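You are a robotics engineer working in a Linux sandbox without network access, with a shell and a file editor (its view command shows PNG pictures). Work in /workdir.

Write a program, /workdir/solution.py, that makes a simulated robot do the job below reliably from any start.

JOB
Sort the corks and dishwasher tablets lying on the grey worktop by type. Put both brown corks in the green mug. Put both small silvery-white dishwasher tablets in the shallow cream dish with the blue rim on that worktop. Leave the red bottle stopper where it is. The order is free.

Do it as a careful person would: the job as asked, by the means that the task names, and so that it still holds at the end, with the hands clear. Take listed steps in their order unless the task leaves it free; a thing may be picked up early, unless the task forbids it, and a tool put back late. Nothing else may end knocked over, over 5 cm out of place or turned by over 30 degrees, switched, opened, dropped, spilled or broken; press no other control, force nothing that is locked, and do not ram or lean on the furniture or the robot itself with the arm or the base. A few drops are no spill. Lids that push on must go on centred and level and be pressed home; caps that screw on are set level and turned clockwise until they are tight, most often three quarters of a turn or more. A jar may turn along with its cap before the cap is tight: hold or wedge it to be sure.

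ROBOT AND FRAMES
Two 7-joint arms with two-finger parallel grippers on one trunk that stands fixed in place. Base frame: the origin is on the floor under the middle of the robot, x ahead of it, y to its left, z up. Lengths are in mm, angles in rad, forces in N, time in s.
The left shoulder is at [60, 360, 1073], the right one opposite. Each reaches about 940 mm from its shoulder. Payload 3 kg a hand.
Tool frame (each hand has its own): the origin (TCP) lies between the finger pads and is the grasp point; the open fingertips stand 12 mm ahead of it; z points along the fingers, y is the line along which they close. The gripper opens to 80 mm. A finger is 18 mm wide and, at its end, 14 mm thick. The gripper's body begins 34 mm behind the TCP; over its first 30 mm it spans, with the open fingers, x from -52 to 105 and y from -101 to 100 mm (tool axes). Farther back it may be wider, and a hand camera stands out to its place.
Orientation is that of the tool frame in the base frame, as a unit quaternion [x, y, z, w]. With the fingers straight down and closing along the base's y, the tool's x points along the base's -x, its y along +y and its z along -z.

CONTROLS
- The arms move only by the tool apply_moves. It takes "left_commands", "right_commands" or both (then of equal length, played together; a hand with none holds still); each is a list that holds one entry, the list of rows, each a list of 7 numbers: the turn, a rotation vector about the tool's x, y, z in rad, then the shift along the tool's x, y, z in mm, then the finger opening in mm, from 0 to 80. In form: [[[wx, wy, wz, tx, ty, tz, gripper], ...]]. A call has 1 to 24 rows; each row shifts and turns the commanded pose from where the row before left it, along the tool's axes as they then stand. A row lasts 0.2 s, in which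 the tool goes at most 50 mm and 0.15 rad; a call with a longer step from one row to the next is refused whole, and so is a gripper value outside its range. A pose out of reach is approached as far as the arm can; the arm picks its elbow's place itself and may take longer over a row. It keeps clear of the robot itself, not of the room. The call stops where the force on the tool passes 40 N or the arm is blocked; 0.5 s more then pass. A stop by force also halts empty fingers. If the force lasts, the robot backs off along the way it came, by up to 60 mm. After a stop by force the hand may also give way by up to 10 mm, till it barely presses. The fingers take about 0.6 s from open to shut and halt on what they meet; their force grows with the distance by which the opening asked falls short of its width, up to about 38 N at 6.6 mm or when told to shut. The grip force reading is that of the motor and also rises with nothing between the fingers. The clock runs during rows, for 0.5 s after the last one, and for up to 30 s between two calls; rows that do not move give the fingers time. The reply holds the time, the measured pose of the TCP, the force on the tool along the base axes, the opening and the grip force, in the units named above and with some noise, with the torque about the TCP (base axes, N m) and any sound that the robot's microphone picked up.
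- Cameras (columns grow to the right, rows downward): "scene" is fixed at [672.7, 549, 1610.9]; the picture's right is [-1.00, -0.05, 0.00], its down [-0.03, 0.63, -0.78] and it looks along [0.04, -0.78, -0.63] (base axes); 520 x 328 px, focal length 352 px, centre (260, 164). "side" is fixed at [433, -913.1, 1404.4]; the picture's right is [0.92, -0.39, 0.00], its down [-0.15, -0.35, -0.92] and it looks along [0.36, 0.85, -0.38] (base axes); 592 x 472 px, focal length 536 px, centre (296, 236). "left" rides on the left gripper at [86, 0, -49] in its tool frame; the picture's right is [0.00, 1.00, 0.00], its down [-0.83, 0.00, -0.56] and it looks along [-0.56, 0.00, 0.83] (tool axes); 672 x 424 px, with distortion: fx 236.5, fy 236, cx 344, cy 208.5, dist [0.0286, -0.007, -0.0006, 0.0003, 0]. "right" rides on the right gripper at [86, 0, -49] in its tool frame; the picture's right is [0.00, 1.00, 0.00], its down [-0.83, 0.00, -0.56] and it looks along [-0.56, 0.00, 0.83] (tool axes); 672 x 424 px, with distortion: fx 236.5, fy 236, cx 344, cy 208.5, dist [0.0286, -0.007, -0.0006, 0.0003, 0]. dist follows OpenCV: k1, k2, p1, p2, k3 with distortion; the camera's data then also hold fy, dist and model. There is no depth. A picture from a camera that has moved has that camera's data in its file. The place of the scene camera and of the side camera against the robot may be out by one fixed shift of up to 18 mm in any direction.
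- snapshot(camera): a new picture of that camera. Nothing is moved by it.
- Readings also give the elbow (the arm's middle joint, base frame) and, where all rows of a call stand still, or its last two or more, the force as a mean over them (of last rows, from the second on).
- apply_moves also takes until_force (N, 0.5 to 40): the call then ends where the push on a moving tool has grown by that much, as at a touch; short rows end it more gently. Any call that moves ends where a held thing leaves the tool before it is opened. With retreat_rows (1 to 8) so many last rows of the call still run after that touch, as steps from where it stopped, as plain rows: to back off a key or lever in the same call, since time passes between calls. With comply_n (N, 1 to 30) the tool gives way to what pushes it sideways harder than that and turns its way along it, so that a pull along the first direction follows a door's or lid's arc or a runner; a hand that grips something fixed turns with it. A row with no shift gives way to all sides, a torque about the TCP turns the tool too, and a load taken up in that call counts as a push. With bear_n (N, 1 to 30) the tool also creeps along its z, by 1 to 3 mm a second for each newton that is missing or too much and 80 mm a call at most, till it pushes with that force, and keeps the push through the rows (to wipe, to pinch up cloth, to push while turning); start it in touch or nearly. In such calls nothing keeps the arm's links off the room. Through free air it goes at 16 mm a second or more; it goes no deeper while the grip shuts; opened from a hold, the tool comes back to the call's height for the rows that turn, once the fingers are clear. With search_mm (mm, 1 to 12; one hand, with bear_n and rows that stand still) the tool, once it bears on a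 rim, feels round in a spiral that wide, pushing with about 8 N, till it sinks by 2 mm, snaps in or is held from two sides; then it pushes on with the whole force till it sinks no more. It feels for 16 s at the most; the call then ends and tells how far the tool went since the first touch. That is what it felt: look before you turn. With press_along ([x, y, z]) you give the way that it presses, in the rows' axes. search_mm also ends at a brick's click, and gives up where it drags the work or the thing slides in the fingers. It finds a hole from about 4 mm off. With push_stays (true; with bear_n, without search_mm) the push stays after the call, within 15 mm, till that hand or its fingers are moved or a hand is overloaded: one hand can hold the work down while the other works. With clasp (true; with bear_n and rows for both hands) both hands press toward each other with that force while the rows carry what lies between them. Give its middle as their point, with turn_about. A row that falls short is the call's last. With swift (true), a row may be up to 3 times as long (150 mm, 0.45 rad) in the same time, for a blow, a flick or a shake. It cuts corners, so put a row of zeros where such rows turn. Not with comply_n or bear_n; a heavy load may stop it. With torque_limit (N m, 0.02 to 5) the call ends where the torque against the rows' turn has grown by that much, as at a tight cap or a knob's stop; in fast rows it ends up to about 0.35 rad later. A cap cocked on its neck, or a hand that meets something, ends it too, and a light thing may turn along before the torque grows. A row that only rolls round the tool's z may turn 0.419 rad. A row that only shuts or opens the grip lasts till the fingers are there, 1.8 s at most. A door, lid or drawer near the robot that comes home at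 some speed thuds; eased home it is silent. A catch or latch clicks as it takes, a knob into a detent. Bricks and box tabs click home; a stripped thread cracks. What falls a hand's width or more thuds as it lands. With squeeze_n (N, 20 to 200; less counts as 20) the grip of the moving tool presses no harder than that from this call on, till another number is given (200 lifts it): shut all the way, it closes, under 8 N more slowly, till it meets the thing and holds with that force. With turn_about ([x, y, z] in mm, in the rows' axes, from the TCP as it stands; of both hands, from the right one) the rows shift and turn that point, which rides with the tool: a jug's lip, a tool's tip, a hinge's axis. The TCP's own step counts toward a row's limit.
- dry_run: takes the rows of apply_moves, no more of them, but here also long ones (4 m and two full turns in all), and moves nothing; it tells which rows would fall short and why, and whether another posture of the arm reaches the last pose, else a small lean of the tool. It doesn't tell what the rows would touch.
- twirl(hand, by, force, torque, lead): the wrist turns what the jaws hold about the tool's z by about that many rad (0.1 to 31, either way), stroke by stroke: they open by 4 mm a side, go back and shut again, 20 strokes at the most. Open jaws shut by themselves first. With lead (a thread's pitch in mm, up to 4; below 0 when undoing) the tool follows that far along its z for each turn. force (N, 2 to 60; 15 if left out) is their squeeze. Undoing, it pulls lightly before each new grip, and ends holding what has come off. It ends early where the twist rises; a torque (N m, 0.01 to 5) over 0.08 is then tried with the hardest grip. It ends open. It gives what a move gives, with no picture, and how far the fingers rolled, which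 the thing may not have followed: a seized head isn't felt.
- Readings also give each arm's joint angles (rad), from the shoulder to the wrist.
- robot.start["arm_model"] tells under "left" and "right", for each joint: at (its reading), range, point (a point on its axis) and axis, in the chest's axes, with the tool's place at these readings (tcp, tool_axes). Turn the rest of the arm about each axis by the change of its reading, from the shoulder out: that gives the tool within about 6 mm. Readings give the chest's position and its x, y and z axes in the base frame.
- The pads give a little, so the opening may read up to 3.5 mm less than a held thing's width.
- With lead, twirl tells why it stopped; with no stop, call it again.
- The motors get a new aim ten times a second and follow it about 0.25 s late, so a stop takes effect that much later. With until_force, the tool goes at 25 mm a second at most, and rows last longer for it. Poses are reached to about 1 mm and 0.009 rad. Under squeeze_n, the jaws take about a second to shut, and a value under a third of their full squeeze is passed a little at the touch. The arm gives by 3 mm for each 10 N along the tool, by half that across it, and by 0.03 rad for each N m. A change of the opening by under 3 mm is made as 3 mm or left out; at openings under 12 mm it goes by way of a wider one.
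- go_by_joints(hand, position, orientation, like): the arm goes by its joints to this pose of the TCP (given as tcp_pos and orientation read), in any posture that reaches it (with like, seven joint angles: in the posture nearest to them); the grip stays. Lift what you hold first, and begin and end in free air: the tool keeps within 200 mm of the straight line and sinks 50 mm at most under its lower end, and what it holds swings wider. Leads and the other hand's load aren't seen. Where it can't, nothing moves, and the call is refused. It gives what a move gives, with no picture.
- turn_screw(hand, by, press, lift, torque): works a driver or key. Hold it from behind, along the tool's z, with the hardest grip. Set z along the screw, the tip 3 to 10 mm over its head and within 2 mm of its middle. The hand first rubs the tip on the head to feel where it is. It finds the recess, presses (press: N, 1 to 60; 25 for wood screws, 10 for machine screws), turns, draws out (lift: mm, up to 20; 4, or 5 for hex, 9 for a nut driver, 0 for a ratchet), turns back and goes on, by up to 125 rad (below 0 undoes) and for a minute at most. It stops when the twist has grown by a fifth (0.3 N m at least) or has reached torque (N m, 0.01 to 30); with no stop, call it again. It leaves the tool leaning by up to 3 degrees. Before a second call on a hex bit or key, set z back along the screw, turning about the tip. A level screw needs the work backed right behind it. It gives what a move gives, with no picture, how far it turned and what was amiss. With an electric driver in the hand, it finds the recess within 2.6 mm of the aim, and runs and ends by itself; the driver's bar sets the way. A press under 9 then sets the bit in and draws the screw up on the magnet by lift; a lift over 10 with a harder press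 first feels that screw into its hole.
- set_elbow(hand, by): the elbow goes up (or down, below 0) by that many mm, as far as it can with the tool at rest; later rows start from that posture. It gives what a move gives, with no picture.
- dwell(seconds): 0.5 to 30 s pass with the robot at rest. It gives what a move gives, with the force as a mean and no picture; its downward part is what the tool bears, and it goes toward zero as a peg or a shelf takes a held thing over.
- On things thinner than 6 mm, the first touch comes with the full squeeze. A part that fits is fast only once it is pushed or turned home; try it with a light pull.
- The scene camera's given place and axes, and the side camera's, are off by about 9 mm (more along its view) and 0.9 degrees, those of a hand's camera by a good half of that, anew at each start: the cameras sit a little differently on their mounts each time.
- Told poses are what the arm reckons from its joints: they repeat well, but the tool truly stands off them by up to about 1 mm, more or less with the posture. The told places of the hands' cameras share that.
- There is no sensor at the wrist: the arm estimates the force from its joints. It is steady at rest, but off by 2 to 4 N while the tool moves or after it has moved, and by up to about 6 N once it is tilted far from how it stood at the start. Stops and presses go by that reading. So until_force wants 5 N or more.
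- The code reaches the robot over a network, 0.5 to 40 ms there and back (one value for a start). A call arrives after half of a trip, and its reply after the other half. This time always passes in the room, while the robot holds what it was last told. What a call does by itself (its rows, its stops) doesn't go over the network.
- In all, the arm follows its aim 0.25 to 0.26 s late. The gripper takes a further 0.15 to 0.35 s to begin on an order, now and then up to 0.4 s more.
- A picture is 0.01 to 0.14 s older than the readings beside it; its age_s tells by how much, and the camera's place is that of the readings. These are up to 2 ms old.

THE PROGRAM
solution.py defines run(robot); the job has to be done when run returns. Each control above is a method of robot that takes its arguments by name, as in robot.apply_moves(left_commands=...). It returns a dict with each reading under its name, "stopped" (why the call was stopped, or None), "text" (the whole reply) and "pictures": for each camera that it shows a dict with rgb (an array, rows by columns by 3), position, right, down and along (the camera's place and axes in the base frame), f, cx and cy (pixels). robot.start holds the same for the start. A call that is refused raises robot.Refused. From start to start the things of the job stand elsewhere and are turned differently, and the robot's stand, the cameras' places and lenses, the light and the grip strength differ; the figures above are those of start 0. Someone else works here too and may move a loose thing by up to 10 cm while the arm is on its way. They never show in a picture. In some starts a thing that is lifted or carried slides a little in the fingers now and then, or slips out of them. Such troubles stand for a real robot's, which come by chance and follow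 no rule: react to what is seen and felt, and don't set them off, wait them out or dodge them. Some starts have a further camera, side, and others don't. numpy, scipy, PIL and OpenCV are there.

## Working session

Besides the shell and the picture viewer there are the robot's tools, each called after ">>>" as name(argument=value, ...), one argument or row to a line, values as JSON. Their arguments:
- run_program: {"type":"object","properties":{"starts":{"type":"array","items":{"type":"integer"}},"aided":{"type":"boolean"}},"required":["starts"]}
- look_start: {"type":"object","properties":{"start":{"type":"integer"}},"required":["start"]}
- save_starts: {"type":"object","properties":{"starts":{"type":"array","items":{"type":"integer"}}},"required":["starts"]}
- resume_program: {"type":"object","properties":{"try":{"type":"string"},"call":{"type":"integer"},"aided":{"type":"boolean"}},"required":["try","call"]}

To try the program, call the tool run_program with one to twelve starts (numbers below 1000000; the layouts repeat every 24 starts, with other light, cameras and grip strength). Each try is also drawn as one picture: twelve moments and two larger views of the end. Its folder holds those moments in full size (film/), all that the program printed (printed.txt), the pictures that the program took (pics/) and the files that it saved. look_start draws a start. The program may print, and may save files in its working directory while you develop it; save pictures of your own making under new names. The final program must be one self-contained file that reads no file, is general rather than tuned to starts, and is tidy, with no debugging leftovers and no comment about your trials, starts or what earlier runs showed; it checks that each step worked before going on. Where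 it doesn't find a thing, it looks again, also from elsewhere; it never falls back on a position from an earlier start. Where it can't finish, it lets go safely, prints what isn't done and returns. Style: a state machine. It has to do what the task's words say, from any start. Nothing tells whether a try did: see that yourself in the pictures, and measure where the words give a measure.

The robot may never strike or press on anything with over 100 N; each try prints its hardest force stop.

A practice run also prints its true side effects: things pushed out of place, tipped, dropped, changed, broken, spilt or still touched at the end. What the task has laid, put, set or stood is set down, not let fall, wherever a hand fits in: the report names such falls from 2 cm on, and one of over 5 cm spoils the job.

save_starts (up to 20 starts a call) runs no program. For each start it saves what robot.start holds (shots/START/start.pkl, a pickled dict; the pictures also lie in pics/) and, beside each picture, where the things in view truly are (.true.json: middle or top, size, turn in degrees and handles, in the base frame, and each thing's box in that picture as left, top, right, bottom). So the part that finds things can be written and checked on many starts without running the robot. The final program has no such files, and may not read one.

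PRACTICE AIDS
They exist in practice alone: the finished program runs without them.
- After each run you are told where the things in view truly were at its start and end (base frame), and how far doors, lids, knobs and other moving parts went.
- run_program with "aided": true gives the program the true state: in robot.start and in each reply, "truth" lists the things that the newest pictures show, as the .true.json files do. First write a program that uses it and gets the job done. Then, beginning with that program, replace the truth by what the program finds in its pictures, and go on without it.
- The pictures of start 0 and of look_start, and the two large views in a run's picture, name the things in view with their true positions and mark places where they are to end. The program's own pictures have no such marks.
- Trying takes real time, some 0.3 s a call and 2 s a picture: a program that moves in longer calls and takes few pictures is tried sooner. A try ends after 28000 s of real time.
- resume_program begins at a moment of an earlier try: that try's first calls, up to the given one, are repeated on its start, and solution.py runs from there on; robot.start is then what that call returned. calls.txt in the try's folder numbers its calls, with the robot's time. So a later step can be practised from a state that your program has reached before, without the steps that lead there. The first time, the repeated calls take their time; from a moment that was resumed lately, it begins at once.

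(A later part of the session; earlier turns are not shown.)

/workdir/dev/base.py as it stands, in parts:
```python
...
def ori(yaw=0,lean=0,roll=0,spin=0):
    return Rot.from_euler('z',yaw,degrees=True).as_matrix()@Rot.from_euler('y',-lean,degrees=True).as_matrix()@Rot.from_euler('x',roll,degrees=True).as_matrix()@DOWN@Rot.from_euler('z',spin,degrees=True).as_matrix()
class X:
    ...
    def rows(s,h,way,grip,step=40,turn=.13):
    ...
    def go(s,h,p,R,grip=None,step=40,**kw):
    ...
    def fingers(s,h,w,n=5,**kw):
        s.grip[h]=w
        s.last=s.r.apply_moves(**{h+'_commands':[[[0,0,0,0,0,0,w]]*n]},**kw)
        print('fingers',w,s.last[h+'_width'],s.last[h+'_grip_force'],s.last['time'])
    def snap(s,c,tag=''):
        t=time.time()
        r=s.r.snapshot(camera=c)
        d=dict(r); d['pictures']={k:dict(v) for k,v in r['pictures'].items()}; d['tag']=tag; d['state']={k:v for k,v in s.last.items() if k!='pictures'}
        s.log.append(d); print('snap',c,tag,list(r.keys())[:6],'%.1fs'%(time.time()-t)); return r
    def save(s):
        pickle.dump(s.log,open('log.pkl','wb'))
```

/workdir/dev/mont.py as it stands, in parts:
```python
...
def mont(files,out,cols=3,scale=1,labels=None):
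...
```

```bash
cd /workdir; python3 -c "
import pickle
print([(s,pickle.load(open(f'shots/{s}/start.pkl','rb'))['left_width']) for s in (0,1,2,3,4,6,9,10)])"
sed -i 's/s.grip={h:robot.start\[h+._width.\] for/s.grip={h:80 for/' dev/base.py; grep -n "s.grip={" dev/base.py
cat > dev/data.py <<'E'
import pickle, cv2, numpy as np, glob
def load(run):
    L=pickle.load(open(f'{run}/log.pkl','rb'))
    for d in L:
        for p in d['pictures'].values():
            if p['rgb'].ndim<3: p['rgb']=cv2.imdecode(p['rgb'],1)
        d['pic']=next(iter(d['pictures'].values()))
    return L
E
python3 -c "
import sys; sys.path.insert(0,'dev')
from data import *; from mont import mont
L=load('runs/005_start6')
mont([d['pic']['rgb'][...,::-1] for d in [L[i] for i in (0,2,4,6,7,8,9,10,11)]],'out/m.png',3,1)
"
```

```text
[(0, 80.0), (1, 79.9), (2, 80.0), (3, 80.1), (4, 79.9), (6, 80.0), (9, 80.1), (10, 80.1)]
9:        s.r=robot; s.last=robot.start; s.grip={h:80 for h in ('left','right')}; s.log=[]
```

View /workdir/out/m.png

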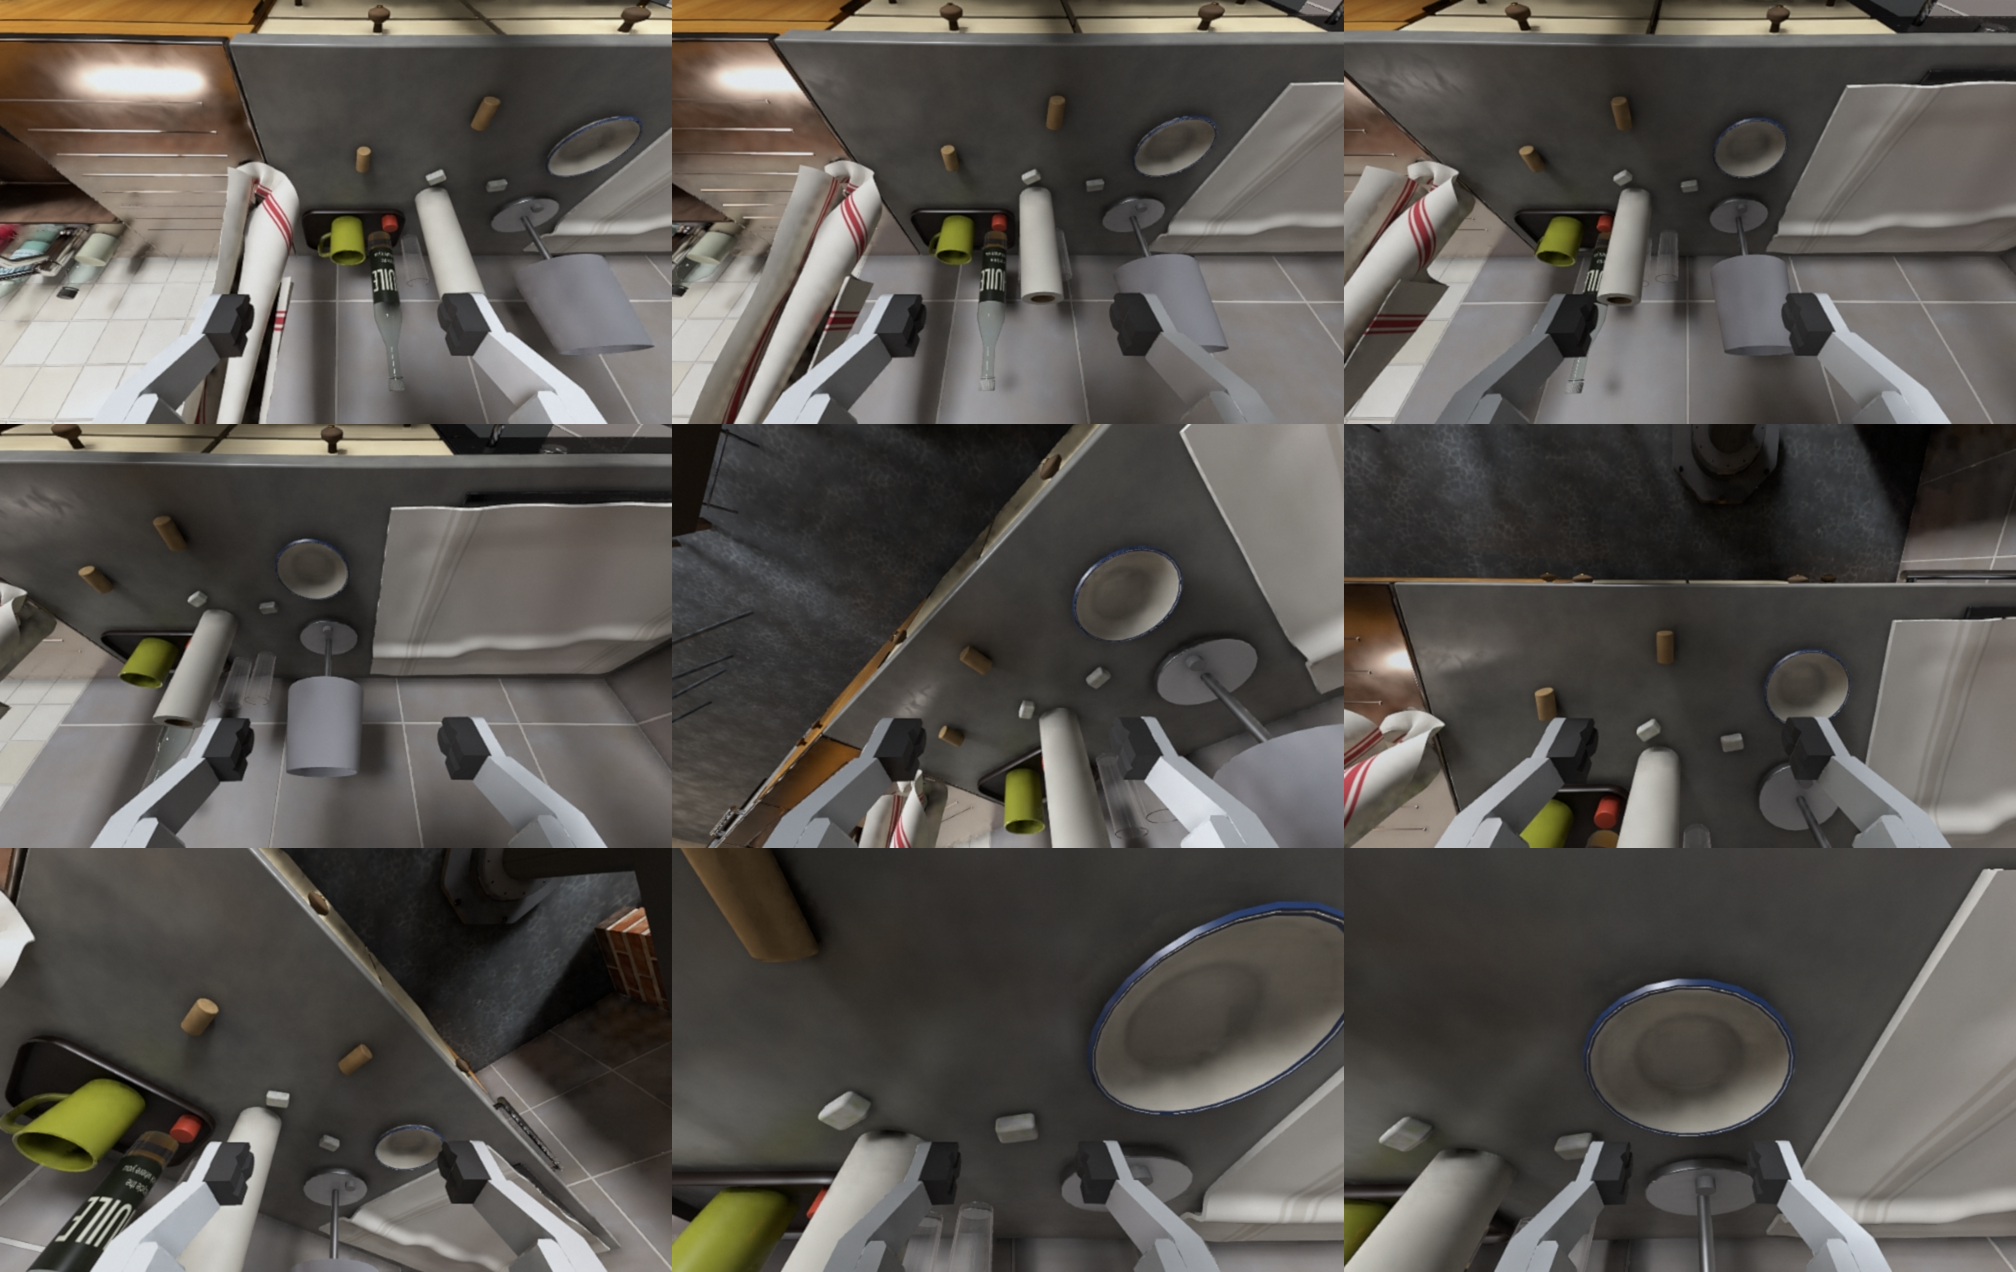

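```bash
cd /workdir; cat > dev/cal.py <<'E'
import sys; sys.path.insert(0,'dev')
from data import *
import itertools, time
from scipy.spatial.transform import Rotation as Rot
from scipy.optimize import least_squares
np.set_printoptions(precision=2,suppress=True,linewidth=200)
def K(p): return np.array([[p['f'],0,p['cx']],[0,p['fy'],p['cy']],[0,0,1]])
def feats(p):
    g=cv2.cvtColor(p['rgb'],cv2.COLOR_RGB2GRAY)
    m=np.full(g.shape,255,np.uint8)
    for poly in ([(185,275),(285,275),(285,370),(215,424),(40,424)],[(505,275),(405,275),(405,370),(475,424),(650,424)]): cv2.fillPoly(m,[np.array(poly)],0)
    k,d=cv2.SIFT_create(1500,contrastThreshold=0.015,enable_precise_upscale=True).detectAndCompute(g,m)
    uv=np.array([q.pt for q in k])
    n=cv2.undistortPoints(uv[:,None],K(p),np.array(p['dist']))[:,0]
    r=np.c_[n,np.ones(len(n))]
    d=np.sqrt(d/d.sum(1,keepdims=True))
    return r,d
def axes(p): return Rot.from_matrix(np.array([p['right'],p['down'],p['along']]).T).as_matrix()
def resid(x,M):
    dR=Rot.from_rotvec(x[3:]).as_matrix(); out=[]
    for (Ra,ca,Rb,cb,a,b) in M:
        A=Ra@dR; B=Rb@dR; t=cb+Rb@x[:3]-ca-Ra@x[:3]
        u=a@A.T; v=b@B.T
        lb=np.cross(t,u); la=np.cross(v,t)
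        e=(lb*v).sum(1)
        out.append(236*e/np.sqrt(((lb@B)[:,:2]**2).sum(1)+((la@A)[:,:2]**2).sum(1)))
    return np.concatenate(out)
def calib(P,verbose=False):
    F=[feats(p) for p in P]; M=[]
    for i,j in itertools.combinations(range(len(P)),2):
        m=cv2.BFMatcher().knnMatch(F[i][1],F[j][1],k=2)
        m=np.array([(a.queryIdx,a.trainIdx) for a,b in m if a.distance<0.75*b.distance]).reshape(-1,2)
        e=(axes(P[i]),P[i]['position'],axes(P[j]),P[j]['position'],F[i][0][m[:,0]],F[j][0][m[:,1]])
        ok=np.abs(resid(np.zeros(6),[e]))<10
        if verbose: print((i,j,int(ok.sum())),end=' ')
        M.append(e[:4]+(e[4][ok],e[5][ok]))
    x=np.zeros(6); pr=np.array([5,5,5,.01,.01,.01])
    for fs in (2,.7,.4):
        s=least_squares(lambda x:np.r_[resid(x,M),x/pr*.3],x,loss='cauchy',f_scale=fs,x_scale=pr); x=s.x
    r=resid(x,M)
    C=np.linalg.inv(s.jac.T@s.jac)*.4**2
    return x,np.median(abs(r)),len(r),np.sqrt(np.diag(C))
if __name__=='__main__':
  for s in (0,1,2,4,6):
    L=load(f'runs/005_start{s}')
    P=[d['pic'] for d in L[:10]]
    t=time.time(); x,m,n,sd=calib(P,s==6)
    print(s,x[:3],np.degrees(x[3:]),'med',round(m,2),n,sd[:3],np.degrees(sd[3:]),round(time.time()-t,1))
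    p=P[0]; st=L[0]['state']; Rt=Rot.from_quat(st['right_orientation']).as_matrix(); A=axes(p)
    im=cv2.resize(p['rgb'][270:380,180:520,::-1],None,fx=4,fy=4,interpolation=cv2.INTER_CUBIC)
    for xx,col in ((np.zeros(6),(0,0,255)),(x,(0,255,0))):
        B=A@Rot.from_rotvec(xx[3:]).as_matrix(); c=p['position']+A@xx[:3]
        pts=np.array([[a,b*y,z] for a,z in ((9,9),(9,-9),(-9,-9)) for b in(-1,1) for y in (40,50)],float)@Rt.T+st['right_tcp_pos']
        uv=cv2.projectPoints((pts-c)@B,np.zeros(3),np.zeros(3),K(p),np.array(p['dist']))[0][:,0]
        for q in uv: cv2.circle(im,(int((q[0]+.5-180)*4),int((q[1]+.5-270)*4)),3,col,-1)
    cv2.imwrite(f'out/f{s}.png',im)
  from mont import mont
  mont([f'out/f{s}.png' for s in (0,1,2,4,6)],'out/m.png',1,.8)
E
python3 dev/cal.py
```

```text
0 [3.09 2.73 6.72] [-0.02  0.04 -0.34] med 0.38 1729 [0.42 0.66 0.28] [0.05 0.03 0.02] 1.6
1 [-3.21  2.27 -4.5 ] [-0.08  0.33  0.5 ] med 0.45 1437 [0.44 0.75 0.41] [0.08 0.05 0.03] 1.4
2 [ 0.2 -0.6  5.3] [ 0.34  0.28 -0.19] med 0.37 2054 [0.35 0.26 0.35] [0.06 0.03 0.02] 2.0
4 [-2.43  4.73  1.95] [-0.01  0.06 -0.12] med 0.43 1831 [0.38 0.69 0.34] [0.07 0.03 0.02] 1.7
(0, 1, 183) (0, 2, 82) (0, 3, 39) (0, 4, 33) (0, 5, 15) (0, 6, 18) (0, 7, 6) (0, 8, 4) (0, 9, 31) (1, 2, 160) (1, 3, 70) (1, 4, 36) (1, 5, 25) (1, 6, 28) (1, 7, 13) (1, 8, 2) (1, 9, 35) (2, 3, 147) (2, 4, 75) (2, 5, 38) (2, 6, 28) (2, 7, 13) (2, 8, 9) (2, 9, 34) (3, 4, 154) (3, 5, 79) (3, 6, 40) (3, 7, 12) (3, 8, 22) (3, 9, 23) (4, 5, 130) (4, 6, 66) (4, 7, 21) (4, 8, 16) (4, 9, 10) (5, 6, 118) (5, 7, 36) (5, 8, 19) (5, 9, 8) (6, 7, 41) (6, 8, 6) (6, 9, 4) (7, 8, 28) (7, 9, 11) (8, 9, 33) 6 [-1.46 -3.35 -1.19] [-0.15  0.55  0.07] med 0.37 2001 [0.3  0.58 0.3 ] [0.05 0.03 0.02] 1.9
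```

View /workdir/out/m.png

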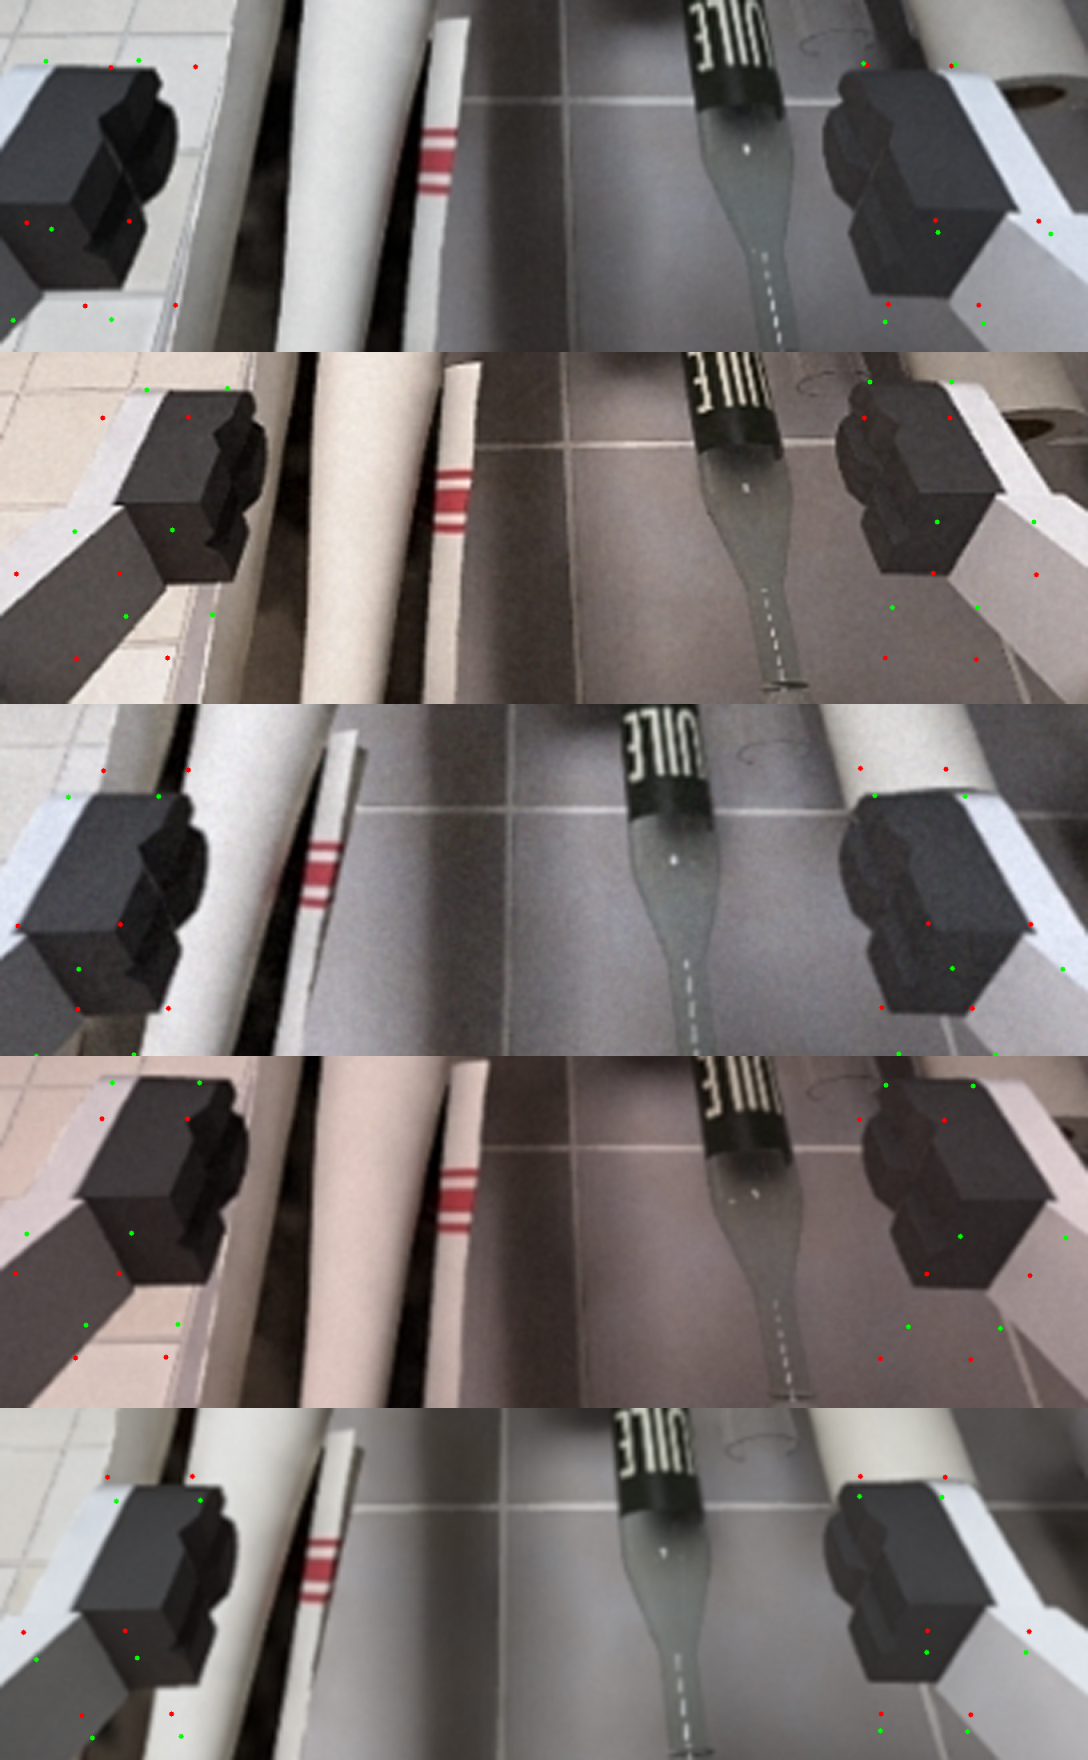

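```bash
cd /workdir; cat > dev/st.py <<'E'
import sys; sys.path.insert(0,'dev')
from cal import *
import os
def getcal(run):
    L=load(run); f=run+'/cal.npy'
    if not os.path.exists(f): np.save(f,calib([d['pic'] for d in L[:10]])[0])
    return L,np.load(f)
FM=np.full((424,672),255,np.uint8)
for poly in ([(195,275),(280,275),(280,370),(215,424),(55,424)],[(495,275),(408,275),(408,370),(475,424),(635,424)]): cv2.fillPoly(FM,[np.array(poly)],0)
def stereo(pa,pb,x):
    dR=Rot.from_rotvec(x[3:]).as_matrix()
    cs=[p['position']+axes(p)@x[:3] for p in (pa,pb)]; Rs=[axes(p)@dR for p in (pa,pb)]
    b=np.linalg.norm(cs[1]-cs[0]); r=(cs[1]-cs[0])/b
    d=np.cross(Rs[0][:,2],r); d/=np.linalg.norm(d); V=np.c_[r,d,np.cross(r,d)]
    f=236; W,H=672+128,424; Kv=np.array([[f,0,336+128],[0,f,212],[0,0,1.]])
    ims=[];ms=[]
    for p,R in zip((pa,pb),Rs):
        mx,my=cv2.initUndistortRectifyMap(K(p),np.array(p['dist']),V.T@R,Kv,(W,H),cv2.CV_32FC1)
        ims.append(cv2.remap(cv2.GaussianBlur(p['rgb'],(0,0),.7),mx,my,cv2.INTER_LINEAR)); ms.append(cv2.remap(FM,mx,my,cv2.INTER_NEAREST)>0)
    bs=5
    sg=cv2.StereoSGBM_create(8,112,bs,P1=4*3*bs*bs,P2=32*3*bs*bs,disp12MaxDiff=1,preFilterCap=31,uniquenessRatio=8,speckleWindowSize=100,speckleRange=1,mode=cv2.STEREO_SGBM_MODE_HH)
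    D=sg.compute(*ims)/16.
    v,u=np.mgrid[:H,:W]
    ur=np.clip(np.round(u-D).astype(int),0,W-1)
    ok=(D>8)&ms[0]&ms[1][v,ur]
    z=f*b/np.maximum(D,1)
    X=np.stack([(u-Kv[0,2])/f*z,(v-Kv[1,2])/f*z,z],-1)@V.T+cs[0]
    return X,ok,D,ims[0]
def top(X,z0=890):
    M=np.zeros((325,500),np.float32)
    i=((X[:,0]-500)/2).astype(int); j=((X[:,1]+650)/2).astype(int)
    k=(i>=0)&(i<325)&(j>=0)&(j<500)&(X[:,2]>z0-10)
    np.maximum.at(M,(i[k],j[k]),X[k,2]-z0+11)
    im=cv2.applyColorMap(np.clip(M*.7,0,255).astype(np.uint8),cv2.COLORMAP_TURBO); im[M==0]=0
    return im
if __name__=='__main__':
  from mont import mont
  out=[]
  for s in (0,6):
    L,x=getcal(f'runs/005_start{s}'); A=[]
    for i in range(6):
        t=time.time(); X,ok,D,im=stereo(L[i]['pic'],L[i+1]['pic'],x); A.append(X[ok])
        z=X[ok][:,2]; h,e=np.histogram(z,np.arange(600,1100,2)); print(s,i,e[h.argmax()]+1,round(time.time()-t,2))
        if i in(1,3): c=cv2.applyColorMap(np.clip(D*3,0,255).astype(np.uint8),cv2.COLORMAP_TURBO); c[~ok]=0; out.append(c[:,128:])
    im=top(np.concatenate(A)); dy=-50 if s in(2,6) else 0
    for cx,cy,r in ((850,-165,36),(909,75,78),(950,-355,41),(1010,-265,36)): cv2.circle(im,(int((cy+dy+650)/2),int((cx-500)/2)),r//2,(255,255,255),1)
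    out.append(cv2.resize(im,None,fx=1.3,fy=1.3))
  mont(out,'out/m.png',3)
E
python3 dev/st.py
```

```text
0 0 887 0.28
0 1 887 0.19
0 2 893 0.19
0 3 887 0.2
0 4 887 0.18
0 5 893 0.19
6 0 885 0.22
6 1 889 0.18
6 2 889 0.18
6 3 887 0.19
6 4 887 0.18
6 5 887 0.18
```

View /workdir/out/m.png

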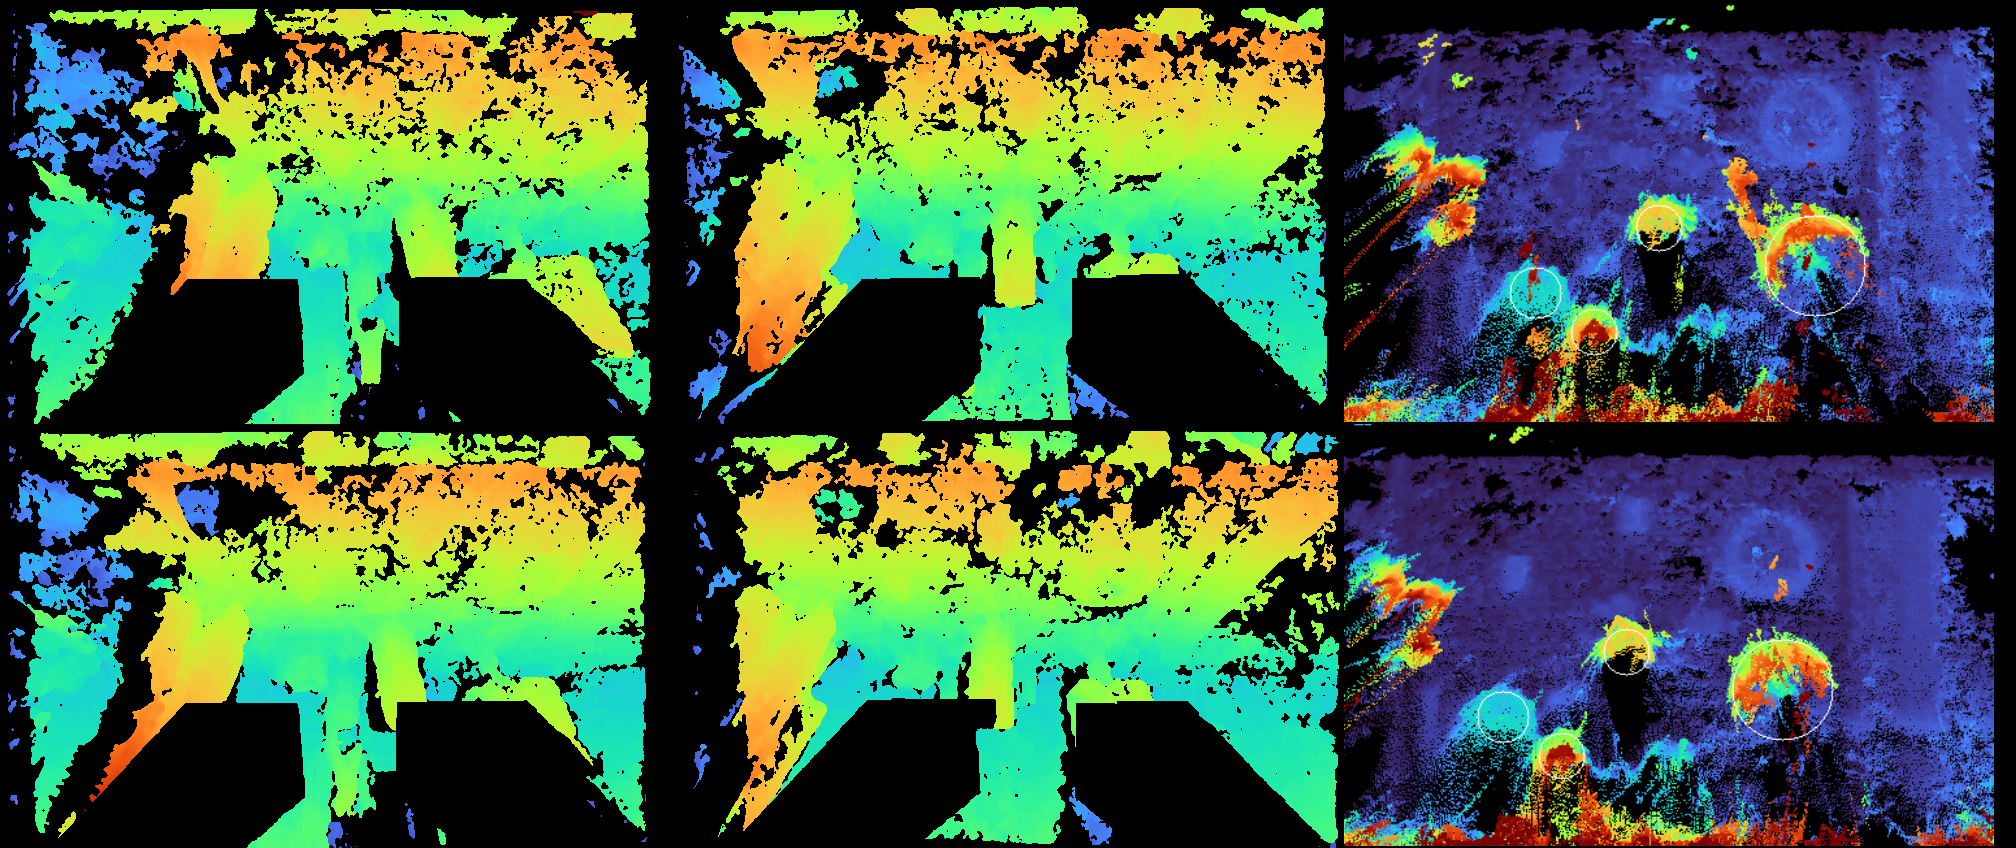

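```bash
cd /workdir; cat dev/base.py > solution.py; cat >> solution.py <<'E'
def tr(x,n):
    return [(t['centre'],t['yaw'],t['tilt']) for t in x.snap('right')['truth'] if t['name']==n]
def run(robot):
    x=X(robot)
    x.go('left',[430,360,1250],ori(0,0))
    x.go('right',[560,-320,1100],ori(0,0,0,-90))
    x.go('right',[560,-320,1100],ori(0,0,0,-180))
    x.go('right',[778-8-20,-330,960],ori(0,25,0,180),50); x.snap('right','hover')
    x.go('right',[778-8,-330,906],ori(0,25,0,180),50,step=15)
    x.fingers('right',0,squeeze_n=20); print('T',tr(x,'cork'))
    x.go('right',[760,-325,960],ori(0,25,0,180))
    x.go('right',[800,-320,1040],ori(0,45,0,180)); print('T',tr(x,'cork'))
    x.go('right',[900,-325,1040],ori(0,45,0,180)); x.snap('right','pre')
    for lean in (25,35,45,50,55,60):
        p=np.array([850,-355,1000.]); R=ori(0,lean,0,180)
        for X_ in range(925,1010,5):
            r=robot.dry_run(right_commands=[x.rows('right',[(p,R),([X_,-355,1000],R)],80,1000,3)])
            if 'every row' not in r['text']: print('T',lean,X_,r['text']); break
    x.go('right',[975,-355,1035],ori(0,50,0,180)); x.snap('right','above')
    x.go('right',[986,-355,1003],ori(0,50,0,180),step=10,until_force=6); print('T',tr(x,'cork'), x.last['right_joint angles'])
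    x.fingers('right',32);  print('T',tr(x,'cork'))
    x.go('right',[975,-355,1035],ori(0,50,0,180),step=15); x.fingers('right',70); x.snap('right','in')
    x.go('right',[950,-345,1040],ori(0,45,0,180)); x.snap('right','in')
    x.go('right',[900,-325,1040],ori(0,45,0,180))
    x.go('right',[700,-300,1040],ori(0,25,0,180))
    x.go('right',[688-8-20,-150,960],ori(0,25,0,180),50)
    x.go('right',[688-8,-150,906],ori(0,25,0,180),50,step=15)
    x.fingers('right',0,squeeze_n=20); print('T',tr(x,'cork'))
    x.go('right',[670,-150,960],ori(0,25,0,180))
    x.go('right',[700,-310,1000],ori(0,35,0,180))
    x.go('right',[800,-320,1040],ori(0,45,0,180))
    x.go('right',[900,-325,1040],ori(0,45,0,180))
    x.go('right',[986,-355,1035],ori(0,52,0,180)); print('T',tr(x,'cork'))
    x.fingers('right',70); x.snap('right','in')
    x.go('right',[950,-345,1040],ori(0,45,0,180)); x.snap('right','in')
    x.go('right',[900,-325,1040],ori(0,45,0,180))
    x.go('right',[700,-300,1040],ori(0,25,0,180))
    x.save()
E
```

```text
(no output)
```

>>> run_program(
  starts=[9],
  aided=true,
)

```text
start 9: the program ran to its end; ended at 52 s after 123 calls; force stops 0; side effects: none; picture: runs/006_start9/film.png
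truly, at the start (base frame, mm): cork middle [688.0, -150.0, 902.0], turned -90.0 degrees; mug middle [1006.0, -373.0, 942.0], turned -70.0 degrees; cork middle [778.0, -330.0, 902.0], turned -90.0 degrees; dishwasher detergent tablet middle [796.0, -52.0, 897.0], turned -8.0 degrees; dishwasher tablet dish middle [750.0, 80.0, 902.0], turned -43.0 degrees; dishwasher detergent tablet middle [814.0, -274.0, 897.0], turned 42.0 degrees; bottle stopper middle [975.0, -250.0, 909.0], turned -90.0 degrees; tea towel middle [846.0, -507.0, 1126.0], its own corners [[809.0, -553.0, 891.0], [751.0, -553.0, 951.0], [843.0, -503.0, 1495.0], [811.0, -441.0, 1111.0]], 8% lying open
truly, at the end (base frame, mm): cork middle [1005.0, -338.0, 921.0], turned 105.0 degrees; mug middle [1006.0, -373.0, 942.0], turned -70.0 degrees; cork middle [1009.0, -361.0, 912.0], turned -79.0 degrees; dishwasher detergent tablet middle [796.0, -52.0, 897.0], turned -8.0 degrees; dishwasher tablet dish middle [750.0, 80.0, 902.0], turned -43.0 degrees; dishwasher detergent tablet middle [814.0, -274.0, 897.0], turned 42.0 degrees; bottle stopper middle [975.0, -250.0, 909.0], turned -90.0 degrees; kitchen roll middle [900.0, -165.0, 1002.0], turned -90.0 degrees; tea towel middle [846.0, -507.0, 1126.0], its own corners [[809.0, -553.0, 891.0], [753.0, -557.0, 951.0], [843.0, -503.0, 1495.0], [804.0, -446.0, 1111.0]], 8% lying open; utensil drawer middle [806.0, -311.0, 753.0], slid to 0.0 (shut 0.0, open 359.0); oil bottle middle [1060.0, -265.0, 1063.0], turned -102.0 degrees; dark tray middle [1030.0, -340.0, 898.0], turned -90.0 degrees; lid middle [1060.0, -265.0, 1227.0], turned -102.0 degrees; tall glass middle [1080.0, -175.0, 955.0], turned -90.0 degrees; tall glass middle [1050.0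, -100.0, 955.0], turned -90.0 degrees
truly, parts that move: utensil drawer slides from 0 (shut) to 359 (open) mm: 0 at the start, 0 to 0 on the way, 0 at the end; lamp button slides from 0 (shut) to 4 (open) mm: -0 at the start, -0 to -0 on the way, -0 at the end; cutlery drawer slides from 0 (shut) to 359 (open) mm: 0 at the start, 0 to 0 on the way, 0 at the end
[0.049, 1.159, -0.087, 0.771, 0.129, 0.339, -3.192]
fingers 32 31.7 0.0 23.1
snap right  ['stopped', 'text', 'taken', 'truth', 'pictures'] 0.7s
T [([688.0, -150.0, 902.0], -90.0, 90), ([1010.0, -360.0, 912.0], -79.0, 90)]
go right [ 975 -355 1035] err [-0.5  0.9 -0.2] [ 0.   -0.31 -0.  ] None F [2.5, 0.4, -0.7] w 31.7 0.1 t 24.2 [] 1.7s
fingers 70 69.7 0.1 26.1
snap right in ['stopped', 'text', 'taken', 'truth', 'pictures'] 0.7s
go right [ 950 -345 1040] err [-0.1 -0.7 -0.8] [ 0.17 -0.03  0.19] None F [2.6, 0.4, -0.1] w 69.7 0.1 t 27.6 [] 2.8s
snap right in ['stopped', 'text', 'taken', 'truth', 'pictures'] 1.0s
go right [ 900 -325 1040] err [0.9 0.5 0.3] [-0.27 -0.03 -0.24] None F [2.5, 0.3, 0.0] w 69.7 0.0 t 28.7 [] 1.5s
go right [ 700 -300 1040] err [-0.3 -0.1  0.5] [ 0.25 -0.07 -0.06] None F [1.5, -0.1, -1.1] w 69.7 0.0 t 30.6 [] 1.4s
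go right [ 660 -150  960] err [-1.  -1.3 -0.4] [-0.34  0.04 -0.07] None F [2.4, -1.5, -0.6] w 49.7 0.0 t 32.9 [] 1.3s
go right [ 680 -150  906] err [-0.5  1.   0.4] [0.15 0.04 0.39] None F [0.9, -0.6, -0.4] w 49.7 0.1 t 34.9 [] 1.7s
fingers 0 23.1 17.8 37.4
snap right  ['stopped', 'text', 'taken', 'truth', 'pictures'] 0.6s
T [([688.0, -149.0, 904.0], -90.0, 90), ([1010.0, -360.0, 912.0], -79.0, 90)]
go right [ 670 -150  960] err [-0.3  0.2 -0.7] [ 0.02  0.04 -0.11] None F [2.7, -0.9, -1.4] w 22.9 16.8 t 38.4 [] 1.0s
go right [ 700 -310 1000] err [0.4 1.1 0.2] [ 0.    0.09 -0.  ] None F [2.0, -0.3, 0.0] w 22.9 16.5 t 40.7 [] 2.9s
go right [ 800 -320 1040] err [ 0.3 -1.6  0.3] [-0.11 -0.13 -0.04] None F [2.0, 0.4, -1.3] w 22.9 17.0 t 42.5 [] 2.1s
go right [ 900 -325 1040] err [-1.4  0.1 -0.2] [ 0.   -0.13 -0.  ] None F [1.9, -0.1, -0.1] w 22.9 17.0 t 43.8 [] 1.6s
go right [ 986 -355 1035] err [ 0.7 -0.7 -0.2] [ 0.   0.2 -0. ] None F [1.5, 0.0, 0.2] w 22.9 16.8 t 45.2 [] 2.8s
snap right  ['stopped', 'text', 'taken', 'truth', 'pictures'] 0.8s
T [([996.0, -356.0, 1037.0], -97.0, 111), ([1010.0, -360.0, 912.0], -79.0, 90)]
fingers 70 69.5 0.0 47.5
snap right in ['stopped', 'text', 'taken', 'truth', 'pictures'] 0.7s
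go right [ 950 -345 1040] err [ 0.   0.9 -0.1] [ 0.19 -0.13 -0.17] None F [2.0, -0.6, 0.0] w 69.5 0.1 t 48.7 [] 2.0s
snap right in ['stopped', 'text', 'taken', 'truth', 'pictures'] 0.7s
go right [ 900 -325 1040] err [ 0.4 -0.2  0.1] [-0.13  0.44  0.32] None F [3.3, -0.1, -0.9] w 69.5 0.0 t 50.4 [] 1.5s
go right [ 700 -300 1040] err [ 0.3  0.1 -0.5] [ 0.11 -0.54  0.02] None F [1.4, -1.0, 0.1] w 69.5 0.0 t 52.2 [] 1.4s
```

```bash
cd /workdir; r=$(ls -d runs/*_start9 | tail -1); echo $r; grep -E "^T|^fing" $r/printed.txt | cut -c1-250; grep "^go" $r/printed.txt | sed -n 9,12p; python3 -c "
import sys; sys.path.insert(0,'dev')
from data import *; from mont import mont
L=load('$r')
print([d['tag'] for d in L])
mont([d['pic']['rgb'][...,::-1] for d in [L[i] for i in (0,3,4,5,7,8,10,11,12)]],'out/m.png',3,1)
"
```

```text
runs/006_start9
fingers 0 22.7 18.2 14.0
T [([688.0, -150.0, 902.0], -90.0, 90), ([778.0, -330.0, 902.0], -90.0, 90)]
T [([688.0, -150.0, 902.0], -90.0, 90), ([810.0, -320.0, 1039.0], -95.0, 110)]
T 25 945 right hand would fall short: row 2 (row 2: the arm is stretched; short by 3.0 mm and 0.0 rad; no clear posture reaches the last pose from here; it does with the tool turned by [0.0, -0.524, 0.0] rad about the base axes)
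T 35 975 right hand would fall short: row 2 (row 2: the arm is stretched; short by 7.0 mm and 0.0 rad; no clear posture reaches the last pose from here)
T 45 995 right hand would fall short: row 2 (row 2: the arm is stretched; short by 7.0 mm and 0.0 rad; no clear posture reaches the last pose from here)
T 50 1000 right hand would fall short: row 2 (row 2: the arm is stretched; short by 7.0 mm and 0.0 rad; no clear posture reaches the last pose from here)
T 55 1005 right hand would fall short: row 2 (row 2: the arm is stretched; short by 6.0 mm and 0.0 rad; no clear posture reaches the last pose from here)
T 60 1005 right hand would fall short: row 2 (row 2: the arm is stretched; short by 4.0 mm and 0.0 rad; no clear posture reaches the last pose from here)
T [([688.0, -150.0, 902.0], -90.0, 90), ([996.0, -355.0, 1002.0], -97.0, 115)] [0.049, 1.159, -0.087, 0.771, 0.129, 0.339, -3.192]
fingers 32 31.7 0.0 23.1
T [([688.0, -150.0, 902.0], -90.0, 90), ([1010.0, -360.0, 912.0], -79.0, 90)]
fingers 70 69.7 0.1 26.1
fingers 0 23.1 17.8 37.4
T [([688.0, -149.0, 904.0], -90.0, 90), ([1010.0, -360.0, 912.0], -79.0, 90)]
T [([996.0, -356.0, 1037.0], -97.0, 111), ([1010.0, -360.0, 912.0], -79.0, 90)]
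fingers 70 69.5 0.0 47.5
go right [ 975 -355 1035] err [0.  0.  0.7] [-0.15  0.31  0.06] None F [3.0, -0.5, -1.4] w 22.7 18.8 t 19.2 [] 2.5s
go right [ 986 -355 1003] err [ 0.5 -0.2 -0.3] [ 0.   -0.16 -0.  ] None F [2.2, -0.4, -0.2] w 22.7 18.3 t 21.1 [] 4.8s
go right [ 975 -355 1035] err [-0.5  0.9 -0.2] [ 0.   -0.31 -0.  ] None F [2.5, 0.4, -0.7] w 31.7 0.1 t 24.2 [] 1.7s
go right [ 950 -345 1040] err [-0.1 -0.7 -0.8] [ 0.17 -0.03  0.19] None F [2.6, 0.4, -0.1] w 69.7 0.1 t 27.6 [] 2.8s
['hover', '', '', 'pre', 'above', '', '', 'in', 'in', '', '', 'in', 'in']
```

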